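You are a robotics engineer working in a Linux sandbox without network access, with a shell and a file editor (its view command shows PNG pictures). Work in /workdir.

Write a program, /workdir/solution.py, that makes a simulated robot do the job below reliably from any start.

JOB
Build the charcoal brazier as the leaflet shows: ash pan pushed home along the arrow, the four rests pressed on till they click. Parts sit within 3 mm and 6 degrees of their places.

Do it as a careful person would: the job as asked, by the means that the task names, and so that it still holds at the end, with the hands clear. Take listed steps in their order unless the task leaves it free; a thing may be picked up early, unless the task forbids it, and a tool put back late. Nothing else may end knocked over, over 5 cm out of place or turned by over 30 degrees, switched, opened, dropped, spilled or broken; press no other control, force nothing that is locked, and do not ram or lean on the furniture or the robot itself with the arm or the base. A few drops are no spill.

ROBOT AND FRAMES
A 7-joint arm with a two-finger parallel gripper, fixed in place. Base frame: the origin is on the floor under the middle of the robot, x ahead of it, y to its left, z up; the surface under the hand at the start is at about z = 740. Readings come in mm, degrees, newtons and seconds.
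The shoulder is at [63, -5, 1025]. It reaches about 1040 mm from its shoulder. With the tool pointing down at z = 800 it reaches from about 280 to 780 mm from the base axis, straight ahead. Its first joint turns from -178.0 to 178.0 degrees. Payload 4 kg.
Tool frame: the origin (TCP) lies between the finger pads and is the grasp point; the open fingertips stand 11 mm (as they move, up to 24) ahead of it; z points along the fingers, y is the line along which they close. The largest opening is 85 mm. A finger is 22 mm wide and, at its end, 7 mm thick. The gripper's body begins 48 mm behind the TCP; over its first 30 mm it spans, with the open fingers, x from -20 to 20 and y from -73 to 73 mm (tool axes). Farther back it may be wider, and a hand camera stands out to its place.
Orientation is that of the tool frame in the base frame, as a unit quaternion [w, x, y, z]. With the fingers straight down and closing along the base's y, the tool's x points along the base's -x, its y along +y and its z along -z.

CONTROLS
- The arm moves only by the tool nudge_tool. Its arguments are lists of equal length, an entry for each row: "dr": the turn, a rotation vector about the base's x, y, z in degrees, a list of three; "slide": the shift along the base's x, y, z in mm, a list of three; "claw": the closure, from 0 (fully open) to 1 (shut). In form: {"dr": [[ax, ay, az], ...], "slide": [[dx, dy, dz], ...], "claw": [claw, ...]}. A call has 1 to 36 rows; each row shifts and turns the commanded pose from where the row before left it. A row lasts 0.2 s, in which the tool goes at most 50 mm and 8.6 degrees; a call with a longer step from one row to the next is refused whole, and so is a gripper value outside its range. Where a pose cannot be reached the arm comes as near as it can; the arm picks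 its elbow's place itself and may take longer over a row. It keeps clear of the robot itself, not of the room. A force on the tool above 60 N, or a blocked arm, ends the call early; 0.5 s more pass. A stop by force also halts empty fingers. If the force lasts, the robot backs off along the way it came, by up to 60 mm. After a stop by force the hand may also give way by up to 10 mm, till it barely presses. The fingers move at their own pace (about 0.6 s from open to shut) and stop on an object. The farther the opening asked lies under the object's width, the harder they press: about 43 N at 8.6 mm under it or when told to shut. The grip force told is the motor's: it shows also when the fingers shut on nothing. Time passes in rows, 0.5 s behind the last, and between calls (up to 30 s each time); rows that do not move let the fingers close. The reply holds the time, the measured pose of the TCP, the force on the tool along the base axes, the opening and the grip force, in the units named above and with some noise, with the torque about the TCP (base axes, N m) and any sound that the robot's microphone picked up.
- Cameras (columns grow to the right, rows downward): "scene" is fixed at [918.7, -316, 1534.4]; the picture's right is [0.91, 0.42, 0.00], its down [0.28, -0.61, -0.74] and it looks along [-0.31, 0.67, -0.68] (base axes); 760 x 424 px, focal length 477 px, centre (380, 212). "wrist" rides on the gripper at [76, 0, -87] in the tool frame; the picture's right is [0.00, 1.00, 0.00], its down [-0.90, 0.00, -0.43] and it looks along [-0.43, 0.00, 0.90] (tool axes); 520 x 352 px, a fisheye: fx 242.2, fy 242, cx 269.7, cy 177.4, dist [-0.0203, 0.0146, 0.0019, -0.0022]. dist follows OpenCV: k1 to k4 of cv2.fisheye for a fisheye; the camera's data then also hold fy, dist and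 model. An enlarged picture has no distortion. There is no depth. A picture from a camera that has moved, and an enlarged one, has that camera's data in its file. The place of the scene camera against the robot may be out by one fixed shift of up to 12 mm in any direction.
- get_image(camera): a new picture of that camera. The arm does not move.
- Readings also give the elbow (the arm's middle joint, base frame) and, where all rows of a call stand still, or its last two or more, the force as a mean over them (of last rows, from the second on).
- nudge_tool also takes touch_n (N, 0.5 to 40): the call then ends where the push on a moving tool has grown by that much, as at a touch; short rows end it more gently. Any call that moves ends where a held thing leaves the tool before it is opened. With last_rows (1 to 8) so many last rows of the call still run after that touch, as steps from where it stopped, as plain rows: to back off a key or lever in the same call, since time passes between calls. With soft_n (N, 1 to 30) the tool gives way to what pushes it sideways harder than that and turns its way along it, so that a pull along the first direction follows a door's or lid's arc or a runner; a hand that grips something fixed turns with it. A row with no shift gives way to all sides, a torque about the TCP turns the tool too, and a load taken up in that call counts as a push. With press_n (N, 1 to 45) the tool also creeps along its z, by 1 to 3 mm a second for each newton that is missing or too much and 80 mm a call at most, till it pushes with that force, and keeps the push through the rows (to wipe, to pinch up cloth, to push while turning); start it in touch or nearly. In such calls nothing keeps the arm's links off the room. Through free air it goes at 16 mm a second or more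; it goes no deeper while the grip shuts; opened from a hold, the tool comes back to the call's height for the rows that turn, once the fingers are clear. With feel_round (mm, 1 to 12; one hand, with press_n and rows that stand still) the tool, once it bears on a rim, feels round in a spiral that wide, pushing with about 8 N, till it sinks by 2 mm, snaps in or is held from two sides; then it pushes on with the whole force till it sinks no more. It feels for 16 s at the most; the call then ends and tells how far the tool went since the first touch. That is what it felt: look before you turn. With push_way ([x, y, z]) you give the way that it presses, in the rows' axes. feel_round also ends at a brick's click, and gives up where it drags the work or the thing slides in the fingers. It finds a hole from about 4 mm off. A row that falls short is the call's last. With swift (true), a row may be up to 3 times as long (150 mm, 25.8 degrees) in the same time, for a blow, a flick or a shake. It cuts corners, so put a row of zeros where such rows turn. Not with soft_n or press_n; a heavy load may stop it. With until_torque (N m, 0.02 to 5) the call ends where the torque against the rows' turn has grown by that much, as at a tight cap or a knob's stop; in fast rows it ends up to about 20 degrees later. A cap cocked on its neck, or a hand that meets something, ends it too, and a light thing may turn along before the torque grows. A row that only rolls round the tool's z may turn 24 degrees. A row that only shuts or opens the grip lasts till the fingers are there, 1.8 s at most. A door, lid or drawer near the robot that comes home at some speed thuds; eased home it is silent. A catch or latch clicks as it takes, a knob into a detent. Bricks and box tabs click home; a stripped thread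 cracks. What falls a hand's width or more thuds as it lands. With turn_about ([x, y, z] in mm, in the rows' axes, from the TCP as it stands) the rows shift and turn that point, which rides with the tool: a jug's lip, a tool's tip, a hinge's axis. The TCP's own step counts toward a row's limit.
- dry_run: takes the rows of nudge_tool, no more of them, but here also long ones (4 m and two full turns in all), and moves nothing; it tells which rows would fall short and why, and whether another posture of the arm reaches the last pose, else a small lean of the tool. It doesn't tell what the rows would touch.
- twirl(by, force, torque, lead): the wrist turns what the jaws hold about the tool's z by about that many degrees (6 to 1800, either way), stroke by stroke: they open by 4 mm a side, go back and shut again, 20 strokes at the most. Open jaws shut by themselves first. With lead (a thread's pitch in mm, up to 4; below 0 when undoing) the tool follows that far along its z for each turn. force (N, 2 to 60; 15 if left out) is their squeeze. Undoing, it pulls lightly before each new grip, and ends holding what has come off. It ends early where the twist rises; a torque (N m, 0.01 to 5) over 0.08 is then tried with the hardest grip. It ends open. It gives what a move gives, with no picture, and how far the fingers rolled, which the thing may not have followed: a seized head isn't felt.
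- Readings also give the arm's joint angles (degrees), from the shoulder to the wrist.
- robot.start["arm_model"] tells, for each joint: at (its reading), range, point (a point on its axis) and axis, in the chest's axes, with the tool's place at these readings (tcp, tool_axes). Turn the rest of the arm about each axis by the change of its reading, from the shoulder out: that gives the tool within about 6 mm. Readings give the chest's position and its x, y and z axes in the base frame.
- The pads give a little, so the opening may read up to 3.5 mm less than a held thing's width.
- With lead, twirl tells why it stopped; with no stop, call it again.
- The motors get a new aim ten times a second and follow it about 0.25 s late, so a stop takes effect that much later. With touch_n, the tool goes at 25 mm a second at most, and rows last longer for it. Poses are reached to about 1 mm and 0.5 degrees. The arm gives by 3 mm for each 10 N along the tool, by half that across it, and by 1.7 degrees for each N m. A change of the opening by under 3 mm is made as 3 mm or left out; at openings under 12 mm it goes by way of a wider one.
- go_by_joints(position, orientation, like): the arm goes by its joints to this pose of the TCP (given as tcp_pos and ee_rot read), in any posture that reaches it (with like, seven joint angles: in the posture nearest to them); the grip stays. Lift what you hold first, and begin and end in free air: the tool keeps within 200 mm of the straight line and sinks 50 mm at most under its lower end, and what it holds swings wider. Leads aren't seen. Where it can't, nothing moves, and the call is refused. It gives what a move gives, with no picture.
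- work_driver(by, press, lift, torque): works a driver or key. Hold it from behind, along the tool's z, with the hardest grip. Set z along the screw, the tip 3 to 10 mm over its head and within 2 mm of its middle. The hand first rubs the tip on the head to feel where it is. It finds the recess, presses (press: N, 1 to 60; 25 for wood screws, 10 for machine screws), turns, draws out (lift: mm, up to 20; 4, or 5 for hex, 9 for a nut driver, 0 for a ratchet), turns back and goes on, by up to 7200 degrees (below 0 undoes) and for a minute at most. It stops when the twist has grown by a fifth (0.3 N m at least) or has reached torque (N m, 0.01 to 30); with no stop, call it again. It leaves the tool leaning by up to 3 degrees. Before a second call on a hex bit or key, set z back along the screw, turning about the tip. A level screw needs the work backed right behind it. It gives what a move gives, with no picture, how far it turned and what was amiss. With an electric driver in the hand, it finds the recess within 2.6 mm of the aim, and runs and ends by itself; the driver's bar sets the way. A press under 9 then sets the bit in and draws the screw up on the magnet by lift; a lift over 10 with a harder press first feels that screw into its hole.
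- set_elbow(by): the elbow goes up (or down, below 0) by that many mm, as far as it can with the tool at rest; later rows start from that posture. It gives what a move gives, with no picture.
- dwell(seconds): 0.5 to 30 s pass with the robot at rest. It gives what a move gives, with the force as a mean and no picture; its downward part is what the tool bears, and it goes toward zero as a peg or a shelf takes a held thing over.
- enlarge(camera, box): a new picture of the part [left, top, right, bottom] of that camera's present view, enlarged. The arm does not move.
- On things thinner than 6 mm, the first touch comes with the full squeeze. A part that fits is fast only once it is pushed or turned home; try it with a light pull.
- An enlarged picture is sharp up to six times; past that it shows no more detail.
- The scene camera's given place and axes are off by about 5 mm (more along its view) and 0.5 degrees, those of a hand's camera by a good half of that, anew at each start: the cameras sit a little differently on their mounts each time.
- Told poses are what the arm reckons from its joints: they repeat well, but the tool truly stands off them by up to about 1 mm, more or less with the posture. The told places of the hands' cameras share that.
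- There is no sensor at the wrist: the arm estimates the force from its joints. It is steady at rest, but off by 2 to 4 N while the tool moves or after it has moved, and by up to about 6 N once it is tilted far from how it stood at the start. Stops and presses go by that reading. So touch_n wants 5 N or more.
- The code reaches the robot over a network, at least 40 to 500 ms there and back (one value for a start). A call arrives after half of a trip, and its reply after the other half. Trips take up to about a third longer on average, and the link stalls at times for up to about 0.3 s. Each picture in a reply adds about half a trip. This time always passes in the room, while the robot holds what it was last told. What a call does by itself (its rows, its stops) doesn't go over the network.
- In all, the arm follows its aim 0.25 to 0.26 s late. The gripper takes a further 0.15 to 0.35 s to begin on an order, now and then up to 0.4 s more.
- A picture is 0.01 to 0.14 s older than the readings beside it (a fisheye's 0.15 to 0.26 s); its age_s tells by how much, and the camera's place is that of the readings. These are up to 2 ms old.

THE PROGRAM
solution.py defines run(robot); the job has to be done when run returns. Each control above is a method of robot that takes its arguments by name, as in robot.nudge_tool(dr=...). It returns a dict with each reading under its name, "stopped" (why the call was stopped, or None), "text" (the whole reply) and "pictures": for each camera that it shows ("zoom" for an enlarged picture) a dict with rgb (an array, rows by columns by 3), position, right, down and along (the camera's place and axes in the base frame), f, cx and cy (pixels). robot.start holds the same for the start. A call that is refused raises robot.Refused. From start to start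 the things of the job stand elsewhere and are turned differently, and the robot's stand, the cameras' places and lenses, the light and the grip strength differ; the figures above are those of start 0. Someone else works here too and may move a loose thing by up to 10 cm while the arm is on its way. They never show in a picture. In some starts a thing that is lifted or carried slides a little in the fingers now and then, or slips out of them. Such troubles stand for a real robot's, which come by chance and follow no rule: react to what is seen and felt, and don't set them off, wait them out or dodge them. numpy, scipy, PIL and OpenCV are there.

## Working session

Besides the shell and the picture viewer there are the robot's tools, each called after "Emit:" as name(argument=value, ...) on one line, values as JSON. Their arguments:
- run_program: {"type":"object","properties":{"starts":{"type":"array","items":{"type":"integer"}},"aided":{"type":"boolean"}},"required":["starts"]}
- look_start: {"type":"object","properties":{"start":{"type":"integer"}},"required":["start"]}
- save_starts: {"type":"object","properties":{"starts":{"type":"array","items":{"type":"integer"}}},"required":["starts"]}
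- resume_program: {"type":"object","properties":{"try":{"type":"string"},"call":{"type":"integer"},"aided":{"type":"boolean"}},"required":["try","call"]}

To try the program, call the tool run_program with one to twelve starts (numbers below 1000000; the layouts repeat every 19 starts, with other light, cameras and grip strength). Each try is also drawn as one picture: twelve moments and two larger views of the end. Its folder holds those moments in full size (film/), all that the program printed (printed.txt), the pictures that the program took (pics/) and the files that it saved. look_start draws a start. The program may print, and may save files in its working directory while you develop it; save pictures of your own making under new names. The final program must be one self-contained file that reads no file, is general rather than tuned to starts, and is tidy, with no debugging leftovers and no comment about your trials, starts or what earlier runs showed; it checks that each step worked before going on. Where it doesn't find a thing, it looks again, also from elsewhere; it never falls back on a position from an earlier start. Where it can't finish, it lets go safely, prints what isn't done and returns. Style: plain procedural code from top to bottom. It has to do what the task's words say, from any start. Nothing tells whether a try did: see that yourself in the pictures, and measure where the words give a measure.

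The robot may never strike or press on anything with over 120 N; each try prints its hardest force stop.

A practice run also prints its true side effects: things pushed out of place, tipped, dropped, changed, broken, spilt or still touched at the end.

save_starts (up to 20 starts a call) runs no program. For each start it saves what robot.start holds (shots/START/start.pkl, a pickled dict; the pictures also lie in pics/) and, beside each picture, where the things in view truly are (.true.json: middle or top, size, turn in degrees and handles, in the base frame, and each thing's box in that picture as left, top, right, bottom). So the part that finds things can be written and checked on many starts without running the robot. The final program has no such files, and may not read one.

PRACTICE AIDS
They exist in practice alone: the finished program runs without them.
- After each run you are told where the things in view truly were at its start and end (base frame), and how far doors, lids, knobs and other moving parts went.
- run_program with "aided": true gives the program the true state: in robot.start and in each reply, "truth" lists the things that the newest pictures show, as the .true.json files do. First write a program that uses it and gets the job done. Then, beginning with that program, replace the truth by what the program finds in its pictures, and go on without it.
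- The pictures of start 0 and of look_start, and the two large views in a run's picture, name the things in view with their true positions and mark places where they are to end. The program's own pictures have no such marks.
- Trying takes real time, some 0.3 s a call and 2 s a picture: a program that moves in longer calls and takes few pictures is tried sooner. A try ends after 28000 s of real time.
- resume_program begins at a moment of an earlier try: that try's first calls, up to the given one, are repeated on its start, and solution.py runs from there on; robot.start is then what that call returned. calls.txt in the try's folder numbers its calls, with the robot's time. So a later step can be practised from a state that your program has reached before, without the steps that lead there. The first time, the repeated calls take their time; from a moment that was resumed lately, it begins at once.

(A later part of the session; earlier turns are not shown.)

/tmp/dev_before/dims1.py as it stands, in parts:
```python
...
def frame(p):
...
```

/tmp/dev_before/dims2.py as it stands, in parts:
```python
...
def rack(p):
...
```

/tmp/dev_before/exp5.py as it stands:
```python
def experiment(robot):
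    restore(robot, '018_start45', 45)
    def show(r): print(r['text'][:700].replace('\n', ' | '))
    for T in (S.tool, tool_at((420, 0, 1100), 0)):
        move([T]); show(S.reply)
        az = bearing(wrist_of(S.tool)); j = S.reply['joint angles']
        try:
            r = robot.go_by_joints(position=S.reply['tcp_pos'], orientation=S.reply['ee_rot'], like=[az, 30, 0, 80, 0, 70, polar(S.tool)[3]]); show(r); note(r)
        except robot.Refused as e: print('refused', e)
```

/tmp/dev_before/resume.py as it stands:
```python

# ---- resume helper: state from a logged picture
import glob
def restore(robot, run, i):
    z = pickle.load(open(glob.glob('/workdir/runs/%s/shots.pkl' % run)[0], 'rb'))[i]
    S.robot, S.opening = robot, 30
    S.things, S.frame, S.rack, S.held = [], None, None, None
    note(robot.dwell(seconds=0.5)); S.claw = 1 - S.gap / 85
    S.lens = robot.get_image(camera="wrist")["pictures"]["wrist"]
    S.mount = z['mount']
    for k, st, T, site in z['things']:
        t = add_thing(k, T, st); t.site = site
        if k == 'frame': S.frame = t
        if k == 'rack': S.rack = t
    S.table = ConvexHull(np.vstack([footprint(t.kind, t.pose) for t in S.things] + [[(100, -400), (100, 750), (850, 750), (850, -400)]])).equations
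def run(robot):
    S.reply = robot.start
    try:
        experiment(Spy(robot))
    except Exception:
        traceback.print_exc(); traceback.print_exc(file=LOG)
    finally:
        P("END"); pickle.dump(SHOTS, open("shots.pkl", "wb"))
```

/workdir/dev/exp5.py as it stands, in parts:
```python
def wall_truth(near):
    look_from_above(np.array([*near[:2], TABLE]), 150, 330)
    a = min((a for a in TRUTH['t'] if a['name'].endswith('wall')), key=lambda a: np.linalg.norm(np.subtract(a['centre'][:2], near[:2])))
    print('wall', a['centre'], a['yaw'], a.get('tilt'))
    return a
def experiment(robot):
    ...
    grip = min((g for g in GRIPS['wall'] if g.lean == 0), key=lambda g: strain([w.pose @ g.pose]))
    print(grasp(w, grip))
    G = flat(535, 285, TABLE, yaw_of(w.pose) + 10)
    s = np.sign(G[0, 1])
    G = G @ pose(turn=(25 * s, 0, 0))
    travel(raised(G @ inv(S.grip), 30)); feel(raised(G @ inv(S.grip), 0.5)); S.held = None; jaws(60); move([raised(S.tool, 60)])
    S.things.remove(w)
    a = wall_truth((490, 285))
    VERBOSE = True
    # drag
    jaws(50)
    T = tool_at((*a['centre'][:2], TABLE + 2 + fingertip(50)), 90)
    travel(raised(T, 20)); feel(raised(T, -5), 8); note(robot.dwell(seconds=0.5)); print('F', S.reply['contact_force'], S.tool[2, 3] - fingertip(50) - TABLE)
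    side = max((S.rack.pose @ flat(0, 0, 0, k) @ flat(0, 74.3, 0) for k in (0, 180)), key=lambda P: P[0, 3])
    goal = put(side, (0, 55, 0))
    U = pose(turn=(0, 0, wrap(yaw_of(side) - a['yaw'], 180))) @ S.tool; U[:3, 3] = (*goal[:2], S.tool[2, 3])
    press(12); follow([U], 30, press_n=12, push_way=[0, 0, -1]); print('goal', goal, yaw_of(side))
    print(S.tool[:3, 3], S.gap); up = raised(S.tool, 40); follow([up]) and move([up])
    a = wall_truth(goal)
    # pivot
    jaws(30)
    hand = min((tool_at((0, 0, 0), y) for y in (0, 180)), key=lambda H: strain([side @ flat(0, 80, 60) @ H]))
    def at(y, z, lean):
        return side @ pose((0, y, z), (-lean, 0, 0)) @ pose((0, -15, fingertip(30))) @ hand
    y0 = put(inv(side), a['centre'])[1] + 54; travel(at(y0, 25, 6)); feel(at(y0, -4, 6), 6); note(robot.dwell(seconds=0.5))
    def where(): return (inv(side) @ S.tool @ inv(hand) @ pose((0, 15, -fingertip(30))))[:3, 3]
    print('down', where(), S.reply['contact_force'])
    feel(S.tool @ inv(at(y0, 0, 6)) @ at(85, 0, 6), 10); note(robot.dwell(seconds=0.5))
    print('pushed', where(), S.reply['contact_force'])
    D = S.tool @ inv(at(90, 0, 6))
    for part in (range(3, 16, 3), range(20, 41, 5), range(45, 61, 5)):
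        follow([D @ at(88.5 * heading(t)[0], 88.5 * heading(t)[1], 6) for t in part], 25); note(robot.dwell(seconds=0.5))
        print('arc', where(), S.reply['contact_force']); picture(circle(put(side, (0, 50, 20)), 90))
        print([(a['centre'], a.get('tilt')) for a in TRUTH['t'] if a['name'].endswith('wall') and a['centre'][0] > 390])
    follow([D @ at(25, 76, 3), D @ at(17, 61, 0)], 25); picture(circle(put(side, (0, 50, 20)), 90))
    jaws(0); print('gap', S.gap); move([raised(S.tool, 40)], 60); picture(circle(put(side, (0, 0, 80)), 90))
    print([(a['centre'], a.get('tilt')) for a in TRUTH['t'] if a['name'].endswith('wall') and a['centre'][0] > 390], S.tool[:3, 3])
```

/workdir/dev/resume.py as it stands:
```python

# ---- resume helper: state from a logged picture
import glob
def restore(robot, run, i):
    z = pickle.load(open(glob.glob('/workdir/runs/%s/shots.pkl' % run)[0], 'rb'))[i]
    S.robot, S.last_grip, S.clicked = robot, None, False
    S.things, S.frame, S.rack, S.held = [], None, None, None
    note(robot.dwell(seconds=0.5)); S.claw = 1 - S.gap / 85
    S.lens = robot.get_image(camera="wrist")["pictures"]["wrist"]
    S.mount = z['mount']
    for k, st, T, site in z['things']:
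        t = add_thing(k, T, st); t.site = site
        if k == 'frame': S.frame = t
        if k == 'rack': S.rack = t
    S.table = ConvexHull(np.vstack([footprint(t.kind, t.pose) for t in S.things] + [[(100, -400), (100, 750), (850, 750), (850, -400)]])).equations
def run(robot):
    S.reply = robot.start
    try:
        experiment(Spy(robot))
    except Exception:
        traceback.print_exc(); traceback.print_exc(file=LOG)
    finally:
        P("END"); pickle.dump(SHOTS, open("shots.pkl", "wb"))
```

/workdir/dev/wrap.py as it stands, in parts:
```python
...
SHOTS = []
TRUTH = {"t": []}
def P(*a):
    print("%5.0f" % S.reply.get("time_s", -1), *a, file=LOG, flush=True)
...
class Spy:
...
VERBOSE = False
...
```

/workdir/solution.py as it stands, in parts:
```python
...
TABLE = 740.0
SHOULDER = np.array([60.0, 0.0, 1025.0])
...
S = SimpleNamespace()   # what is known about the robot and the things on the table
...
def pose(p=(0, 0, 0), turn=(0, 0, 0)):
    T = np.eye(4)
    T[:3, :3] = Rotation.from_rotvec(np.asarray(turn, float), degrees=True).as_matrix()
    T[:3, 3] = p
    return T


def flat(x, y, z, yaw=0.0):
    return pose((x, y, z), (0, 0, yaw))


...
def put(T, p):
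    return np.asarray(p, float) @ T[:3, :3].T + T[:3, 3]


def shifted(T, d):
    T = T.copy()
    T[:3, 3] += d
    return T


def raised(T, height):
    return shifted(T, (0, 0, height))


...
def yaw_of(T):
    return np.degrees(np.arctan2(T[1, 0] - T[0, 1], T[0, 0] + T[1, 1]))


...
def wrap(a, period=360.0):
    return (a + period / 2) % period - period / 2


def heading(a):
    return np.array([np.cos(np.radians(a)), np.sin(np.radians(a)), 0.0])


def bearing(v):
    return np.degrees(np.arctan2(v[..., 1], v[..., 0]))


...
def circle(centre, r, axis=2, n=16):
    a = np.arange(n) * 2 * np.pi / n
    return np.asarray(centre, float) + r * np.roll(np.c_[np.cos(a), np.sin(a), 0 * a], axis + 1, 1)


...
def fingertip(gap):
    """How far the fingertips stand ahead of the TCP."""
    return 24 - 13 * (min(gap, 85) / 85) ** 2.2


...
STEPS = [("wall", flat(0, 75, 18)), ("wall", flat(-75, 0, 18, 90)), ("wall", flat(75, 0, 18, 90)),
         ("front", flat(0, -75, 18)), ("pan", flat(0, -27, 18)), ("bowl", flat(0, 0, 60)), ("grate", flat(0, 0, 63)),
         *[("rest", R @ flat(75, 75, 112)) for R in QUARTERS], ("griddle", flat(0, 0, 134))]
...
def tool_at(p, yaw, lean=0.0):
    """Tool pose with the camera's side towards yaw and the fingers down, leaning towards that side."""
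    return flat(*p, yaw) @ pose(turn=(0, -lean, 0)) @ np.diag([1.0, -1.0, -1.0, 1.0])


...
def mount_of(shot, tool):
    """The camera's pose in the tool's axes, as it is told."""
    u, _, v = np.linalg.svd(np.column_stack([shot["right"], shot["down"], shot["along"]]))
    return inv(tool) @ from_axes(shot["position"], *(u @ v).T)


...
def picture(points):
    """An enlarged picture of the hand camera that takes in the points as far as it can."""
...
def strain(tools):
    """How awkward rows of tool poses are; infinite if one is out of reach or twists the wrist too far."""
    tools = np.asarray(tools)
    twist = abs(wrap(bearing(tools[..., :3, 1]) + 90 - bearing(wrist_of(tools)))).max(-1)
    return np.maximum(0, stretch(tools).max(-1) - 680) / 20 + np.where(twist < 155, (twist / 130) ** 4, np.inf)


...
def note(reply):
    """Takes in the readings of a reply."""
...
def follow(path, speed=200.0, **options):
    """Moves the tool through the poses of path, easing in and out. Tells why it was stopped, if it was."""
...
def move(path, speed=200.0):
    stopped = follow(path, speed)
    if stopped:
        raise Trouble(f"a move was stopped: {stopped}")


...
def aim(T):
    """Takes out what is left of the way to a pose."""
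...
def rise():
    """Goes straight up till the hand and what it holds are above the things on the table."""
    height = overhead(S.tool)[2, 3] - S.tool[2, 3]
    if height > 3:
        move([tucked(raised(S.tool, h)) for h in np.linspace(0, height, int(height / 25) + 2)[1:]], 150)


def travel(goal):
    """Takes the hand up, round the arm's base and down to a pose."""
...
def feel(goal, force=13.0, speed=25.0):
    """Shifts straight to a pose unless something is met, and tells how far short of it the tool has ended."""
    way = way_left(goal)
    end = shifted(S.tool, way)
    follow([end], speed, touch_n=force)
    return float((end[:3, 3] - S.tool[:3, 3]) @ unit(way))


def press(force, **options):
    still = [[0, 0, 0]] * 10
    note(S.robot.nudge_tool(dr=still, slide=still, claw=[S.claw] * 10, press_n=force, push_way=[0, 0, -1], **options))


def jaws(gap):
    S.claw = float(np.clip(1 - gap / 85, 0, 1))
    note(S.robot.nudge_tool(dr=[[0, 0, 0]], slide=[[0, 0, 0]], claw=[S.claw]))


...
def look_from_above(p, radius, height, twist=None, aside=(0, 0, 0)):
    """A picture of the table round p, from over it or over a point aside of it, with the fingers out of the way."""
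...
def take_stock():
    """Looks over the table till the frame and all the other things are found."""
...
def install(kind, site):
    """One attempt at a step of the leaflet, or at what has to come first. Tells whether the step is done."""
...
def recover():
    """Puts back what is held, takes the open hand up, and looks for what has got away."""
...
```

View /tmp/m.png

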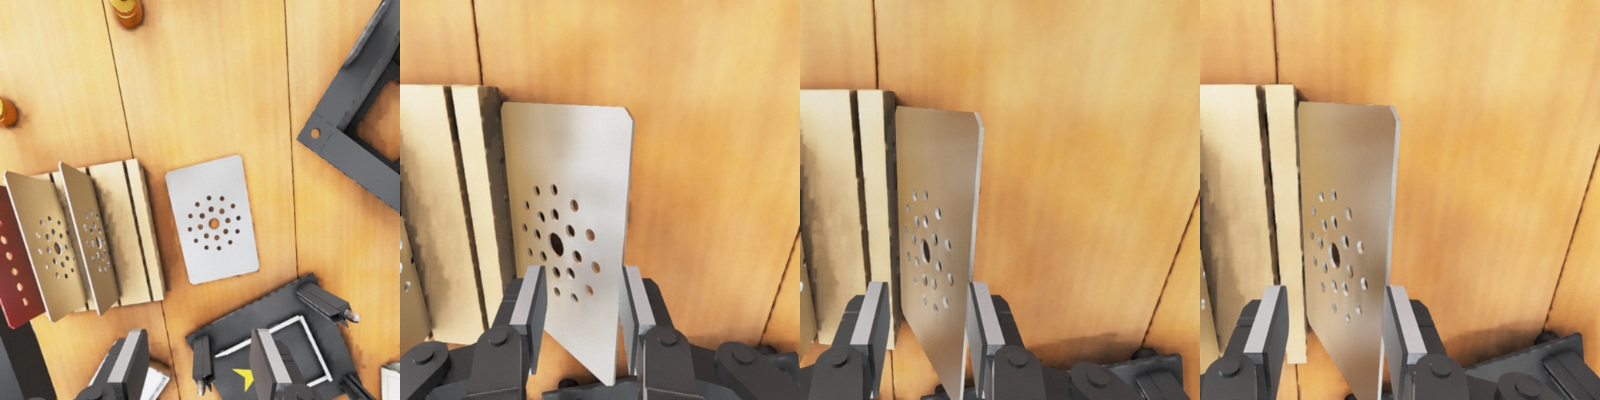

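```bash
cd /workdir; python - <<'E'
s=open('dev/exp5.py').read()
a=s.index("    VERBOSE = True"); b=s.index("    # pivot")
s=s[:a]+'''    side = max((S.rack.pose @ flat(0, 0, 0, k) @ flat(0, 74.3, 0) for k in (0, 180)), key=lambda P: P[0, 3])
    def drag(a, d, turn, yaw, gap, force, speed=30):
        jaws(gap)
        T = tool_at((*a['centre'][:2], TABLE + 2 + fingertip(gap)), yaw)
        travel(raised(T, 20)); feel(raised(T, -5), 8); press(force)
        U = shifted(pose(turn=(0, 0, turn)) @ S.tool, 0); U[:3, 3] = S.tool[:3, 3] + (*d, 0)
        follow([U], speed, press_n=force, push_way=[0, 0, -1]); print('drag', d, turn, 'yaw', yaw, 'gap', gap, 'F', force, S.reply['contact_force'], S.gap)
        up = raised(S.tool, 40); follow([up]) and move([up])
        b = wall_truth(np.add(a['centre'][:2], d)); print('   got', np.subtract(b['centre'], a['centre']), wrap(b['yaw'] - a['yaw'], 180)); return b
    a = drag(a, (0, 80), 0, 90, 50, 12)
    a = drag(a, (0, -60), 0, 90, 50, 25)
    a = drag(a, (0, 60), 0, 90, 0, 12)
    a = drag(a, (0, 0), 40, 70, 70, 12)
    a = drag(a, (0, -60), 0, 90, 50, 12, 10)
    a = drag(a, (0, 0), wrap(yaw_of(side) - a['yaw'], 180) * 1.2, 110, 70, 20)
    goal = put(side, (0, 55, 0))
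    a = drag(a, goal[:2] - a['centre'][:2], wrap(yaw_of(side) - a['yaw'], 180), 90, 50, 20)
'''+s[b:]
a=s.index("    for part in")
s=s[:a]+'''    follow([D @ at(88.5 * heading(t)[0], 88.5 * heading(t)[1], 6) for t in range(3, 96, 3)] + [D @ at(-7, 88, 6)], 30); note(robot.dwell(seconds=0.5))
    print('arc', where(), S.reply['contact_force'])
    up = raised(S.tool, 12); follow([up], 15) and move([up], 15); move([raised(S.tool, 30)])
    note(robot.dwell(seconds=3)); picture(circle(put(side, (0, 0, 80)), 90))
    print([(a['centre'], a.get('tilt')) for a in TRUTH['t'] if a['name'].endswith('wall') and a['centre'][0] > 380], S.tool[:3, 3])
'''
open('dev/exp5.py','w').write(s)
E
cat dev/p[0-9]_*.py dev/wrap.py dev/resume.py dev/exp5.py > solution.py
```

```text
(no output)
```

Emit:
resume_program(try="023_start51", call=24, aided=true)

```text
start 51: the program ran to its end; ended at 218 s after 116 calls; force stops 0; side effects: none; picture: runs/027_start51/film.png
truly, at the start (base frame, mm): brazier frame middle [530.0, 91.0, 803.0], turned -70.0 degrees; brazier front middle [263.0, 280.0, 793.0], turned -90.0 degrees; brazier wall middle [303.0, 280.0, 793.0], turned -90.0 degrees; brazier wall middle [347.0, 280.0, 793.0], turned -90.0 degrees; brazier wall middle [387.0, 280.0, 793.0], turned -90.0 degrees; ash pan middle [304.0, 63.0, 757.0], turned -41.0 degrees; fire bowl middle [623.0, 385.0, 775.0], turned -40.0 degrees; fire grate middle [310.0, -108.0, 756.0], turned 113.0 degrees; round griddle middle [490.0, -334.0, 760.0], turned 18.0 degrees; griddle rest middle [260.0, 430.0, 755.0], turned -31.0 degrees; griddle rest middle [414.0, 496.0, 755.0], turned 19.0 degrees; griddle rest middle [465.0, 528.0, 755.0], turned 65.0 degrees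; griddle rest middle [471.0, -111.0, 755.0], turned 174.0 degrees
truly, at the end (base frame, mm): brazier frame middle [530.0, 91.0, 803.0], turned -70.0 degrees; brazier front middle [263.0, 280.0, 793.0], turned -90.0 degrees; brazier wall middle [303.0, 280.0, 793.0], turned -90.0 degrees; brazier wall middle [347.0, 280.0, 793.0], turned -90.0 degrees; brazier wall middle [452.0, 278.0, 741.0], turned -83.0 degrees; ash pan middle [304.0, 63.0, 757.0], turned -41.0 degrees; fire bowl middle [681.0, 359.0, 775.0], turned -39.0 degrees; fire grate middle [310.0, -108.0, 756.0], turned 113.0 degrees; round griddle middle [490.0, -334.0, 760.0], turned 18.0 degrees; griddle rest middle [260.0, 430.0, 755.0], turned -31.0 degrees; griddle rest middle [414.0, 496.0, 755.0], turned 19.0 degrees; griddle rest middle [465.0, 528.0, 755.0], turned 65.0 degrees; griddle rest middle [471.0, -111.0, 755.0], turned 174.0 degrees
True
wall [506.0, 278.0, 741.0] -80.0 90
drag (0, 80) 0 yaw 90 gap 50 F 12 [-1.0, -1.3, 0.3] 50.4
wall [507.0, 279.0, 741.0] -80.0 90
   got [1. 1. 0.] 0.0
drag (0, -60) 0 yaw 90 gap 50 F 25 [-0.8, 4.2, 23.7] 51.2
wall [510.0, 227.0, 741.0] -80.0 90
   got [  3. -52.   0.] 0.0
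drag (0, 60) 0 yaw 90 gap 0 F 12 [-0.8, -3.4, 10.6] 0.0
wall [513.0, 285.0, 741.0] -82.0 90
   got [ 3. 58.  0.] -2.0
drag (0, 0) 40 yaw 70 gap 70 F 12 [0.4, -0.6, 1.5] 70.7
wall [517.0, 282.0, 741.0] -78.0 90
   got [ 4. -3.  0.] 4.0
drag (0, -60) 0 yaw 90 gap 50 F 12 [-0.7, 6.5, 12.5] 48.1
wall [515.0, 251.0, 741.0] -74.0 90
   got [ -2. -31.   0.] 4.0
drag (0, 0) -18.91591339262712 yaw 110 gap 70 F 20 [1.8, 1.1, 14.0] 75.9
wall [516.0, 252.0, 741.0] -76.0 90
   got [1. 1. 0.] -2.0
drag [-62.   29.4] -13.763261160522603 yaw 90 gap 50 F 20 [1.0, -0.9, 18.3] 51.2
wall [474.0, 278.0, 741.0] -84.0 90
   got [-42.  26.   0.] -8.0
down [  0.5 128.7   1.1] [-0.7, -0.1, 1.6]
pushed [-0.8 84.8  2.7] [0.6, -0.9, 6.4]
arc [ -0.9 -12.4  88.5] [0.4, 0.5, 1.9]
[([452.0, 278.0, 741.0], 90)] [373.9 281.9 894.5]
```

```bash
cd /workdir; python - <<'E'
s=open('dev/exp5.py').read()
a=s.index("    side = max")
s=s[:a]+'''    for lean in (35, -35):
        W = flat(*a['centre'][:2], TABLE, a['yaw'])
        best = min((W @ flat(0, 0, 0, k) @ flat(37.5, 0, 0) for k in (0, 180)), key=lambda P: P[1, 3])
        yaw = min((90, 270), key=lambda y: strain([best @ tool_at((0, 0, 30), y, lean)]))
        jaws(65)
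        print('gap', S.gap)
        T = best @ tool_at((0, 0, 0), yaw, lean) @ pose((11 * np.sign(lean), 0, -fingertip(65)))
        low = lambda: min(put(S.tool, (x, 0, fingertip(S.gap)))[2] for x in (-11, 11)) - TABLE
        T = shifted(T, best[:3, 3] - min((put(T, (x, 0, fingertip(65))) for x in (-11, 11)), key=lambda p: p[2]))
        travel(raised(T, 25)); aim(raised(T, 10)); feel(raised(T, -6), 10); note(robot.dwell(seconds=0.5)); print('low', low(), S.reply['contact_force'])
        picture(circle(W[:3, 3], 80))
        jaws(50); print('closed', S.gap, S.reply['gripper_force'], low(), S.reply['contact_force'])
        up = raised(S.tool, 40); print(follow([up], 40)); picture(circle(W[:3, 3] + (0, 0, 40), 80))
        print([(b['centre'], b.get('tilt')) for b in TRUTH['t'] if b['name'].endswith('wall') and b['centre'][0] > 400], S.gap)
        feel(raised(S.tool, -39)); jaws(70); up = raised(S.tool, 60); follow([up]) and move([up])
        a = wall_truth(a['centre'])
'''
open('dev/exp6.py','w').write(s)
E
cat dev/p[0-9]_*.py dev/wrap.py dev/resume.py dev/exp6.py > solution.py
```

```text
(no output)
```

Emit:
resume_program(try="023_start51", call=24, aided=true)

```text
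start 51: the program ran to its end; ended at 113 s after 59 calls; force stops 0; side effects: none; picture: runs/028_start51/film.png
truly, at the start (base frame, mm): brazier frame middle [530.0, 91.0, 803.0], turned -70.0 degrees; brazier front middle [263.0, 280.0, 793.0], turned -90.0 degrees; brazier wall middle [303.0, 280.0, 793.0], turned -90.0 degrees; brazier wall middle [347.0, 280.0, 793.0], turned -90.0 degrees; brazier wall middle [387.0, 280.0, 793.0], turned -90.0 degrees; ash pan middle [304.0, 63.0, 757.0], turned -41.0 degrees; fire bowl middle [623.0, 385.0, 775.0], turned -40.0 degrees; fire grate middle [310.0, -108.0, 756.0], turned 113.0 degrees; round griddle middle [490.0, -334.0, 760.0], turned 18.0 degrees; griddle rest middle [260.0, 430.0, 755.0], turned -31.0 degrees; griddle rest middle [414.0, 496.0, 755.0], turned 19.0 degrees; griddle rest middle [465.0, 528.0, 755.0], turned 65.0 degrees; griddle rest middle [471.0, -111.0, 755.0], turned 174.0 degrees
truly, at the end (base frame, mm): brazier frame middle [532.0, 84.0, 803.0], turned -72.0 degrees; brazier front middle [263.0, 280.0, 793.0], turned -90.0 degrees; brazier wall middle [303.0, 280.0, 793.0], turned -90.0 degrees; brazier wall middle [347.0, 280.0, 793.0], turned -90.0 degrees; brazier wall middle [506.0, 281.0, 741.0], turned -79.0 degrees; ash pan middle [304.0, 63.0, 757.0], turned -41.0 degrees; fire bowl middle [681.0, 359.0, 775.0], turned -39.0 degrees; fire grate middle [310.0, -108.0, 756.0], turned 113.0 degrees; round griddle middle [490.0, -334.0, 760.0], turned 18.0 degrees; griddle rest middle [260.0, 430.0, 755.0], turned -31.0 degrees; griddle rest middle [414.0, 496.0, 755.0], turned 19.0 degrees; griddle rest middle [465.0, 528.0, 755.0], turned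 65.0 degrees; griddle rest middle [471.0, -111.0, 755.0], turned 174.0 degrees
True
wall [504.0, 278.0, 741.0] -79.0 90
gap 65.3
low 2.234472276929637 [0.8, -1.4, 3.8]
closed 41.6 2.5 2.3542864994246884 [-0.3, -3.0, 9.6]
stopped in row 3: the held thing left the tool; the commanded pose is now the measured one
[([505.0, 280.0, 741.0], 90)] 49.9
wall [506.0, 280.0, 741.0] -79.0 90
gap 65.5
low 3.931722824255985 [-1.5, 0.9, 2.5]
closed 50.4 0.1 2.295780507100744 [-1.4, 1.2, 4.3]
None
[([506.0, 281.0, 741.0], 90)] 50.4
wall [506.0, 281.0, 741.0] -79.0 90
```

```bash
cd /workdir
cat > dev/sab.py <<'E'

# ---- practice-only: opens the fingers in mid-carry
SAB = SimpleNamespace(rows=None, rng=np.random.default_rng(int(time.time() * 1000) % 2 ** 31), want=lambda kind: False)
_call = Spy.__getattr__
def _sab(s, name):
    f = _call(s, name)
    if name != "nudge_tool": return f
    def call(**k):
        if S.held is None: SAB.rows = None
        if SAB.rows is None or "touch_n" in k or "press_n" in k: return f(**k)
        n = len(k["dr"]); SAB.rows -= n
        if SAB.rows > 0: return f(**k)
        cut = max(1, n + SAB.rows); SAB.rows = None; m = min(n, cut + 3)
        wide = max(0, 1 - (S.width + 16) / 85)
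        f(dr=k["dr"][:m], slide=k["slide"][:m], claw=[1.0] * (cut - 1) + [wide] * (m - cut + 1))
        f(dr=[[0, 0, 0]], slide=[[0, 0, 0]], claw=[wide])
        P("SABOTAGE", S.held.kind, "#%d" % s.n)
        return f(dr=[[0, 0, 0]], slide=[[0, 0, 0]], claw=[1.0])
    return call
Spy.__getattr__ = _sab
_fetch = fetch
def fetch(kind, site):
    r = _fetch(kind, site)
    if r is not None and SAB.want(kind): SAB.rows = int(SAB.rng.integers(2, 30))
    return r
E
cat > dev/exp7.py <<'E'
def experiment(robot):
    S.robot, S.claw, S.last_grip, S.clicked = robot, 1.0, None, False
    S.things, S.frame, S.rack, S.held = [], None, None, None
    note(robot.start); S.lens = robot.start["pictures"]["wrist"]; S.home, S.mount = S.tool, mount_of(S.lens, S.tool)
    take_stock()
    odd = int(S.frame.pose[0, 3]) % 2
    if odd: plan = [(i, i >= SAB.rng.integers(0, 2)) for i in (0, 1, 2, 3, 4)] + [(5, True)]
    else: plan = [(0, False), (1, True), (5, False)] + [(i, True) for i in (6, 7, 8, 9, 10, 11)]
    drops = []
    for i, drop in plan:
        kind, site = STEPS[i]; SAB.want = lambda k: drop
        for _ in range(8):
            try:
                if install(kind, site): break
            except Trouble as e:
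                t = next((t for t in S.things if t.lost or (t.state == 'racked' and 'left the f' in str(e) and t is S.was)), None)
                if t and drop:
                    T = S.tool @ S.grip; p = np.array([*T[:2, 3], TABLE]); S.things.remove(t); rise()
                    a0 = bearing(p - SHOULDER); first = len(SHOTS)
                    for a in (60, 180, 300): look_from_above(p, 230, 380, None, 130 * heading(a0 + a))
                    drops.append((kind, T, first)); pickle.dump(drops, open('drops.pkl', 'wb'))
                    break
                try: recover()
                except Trouble: break
_gr = grasp
def grasp(t, g): S.was = t; return _gr(t, g)
E
cat dev/p[0-9]_*.py dev/wrap.py dev/resume.py dev/sab.py dev/exp7.py > solution.py
```

```text
(no output)
```

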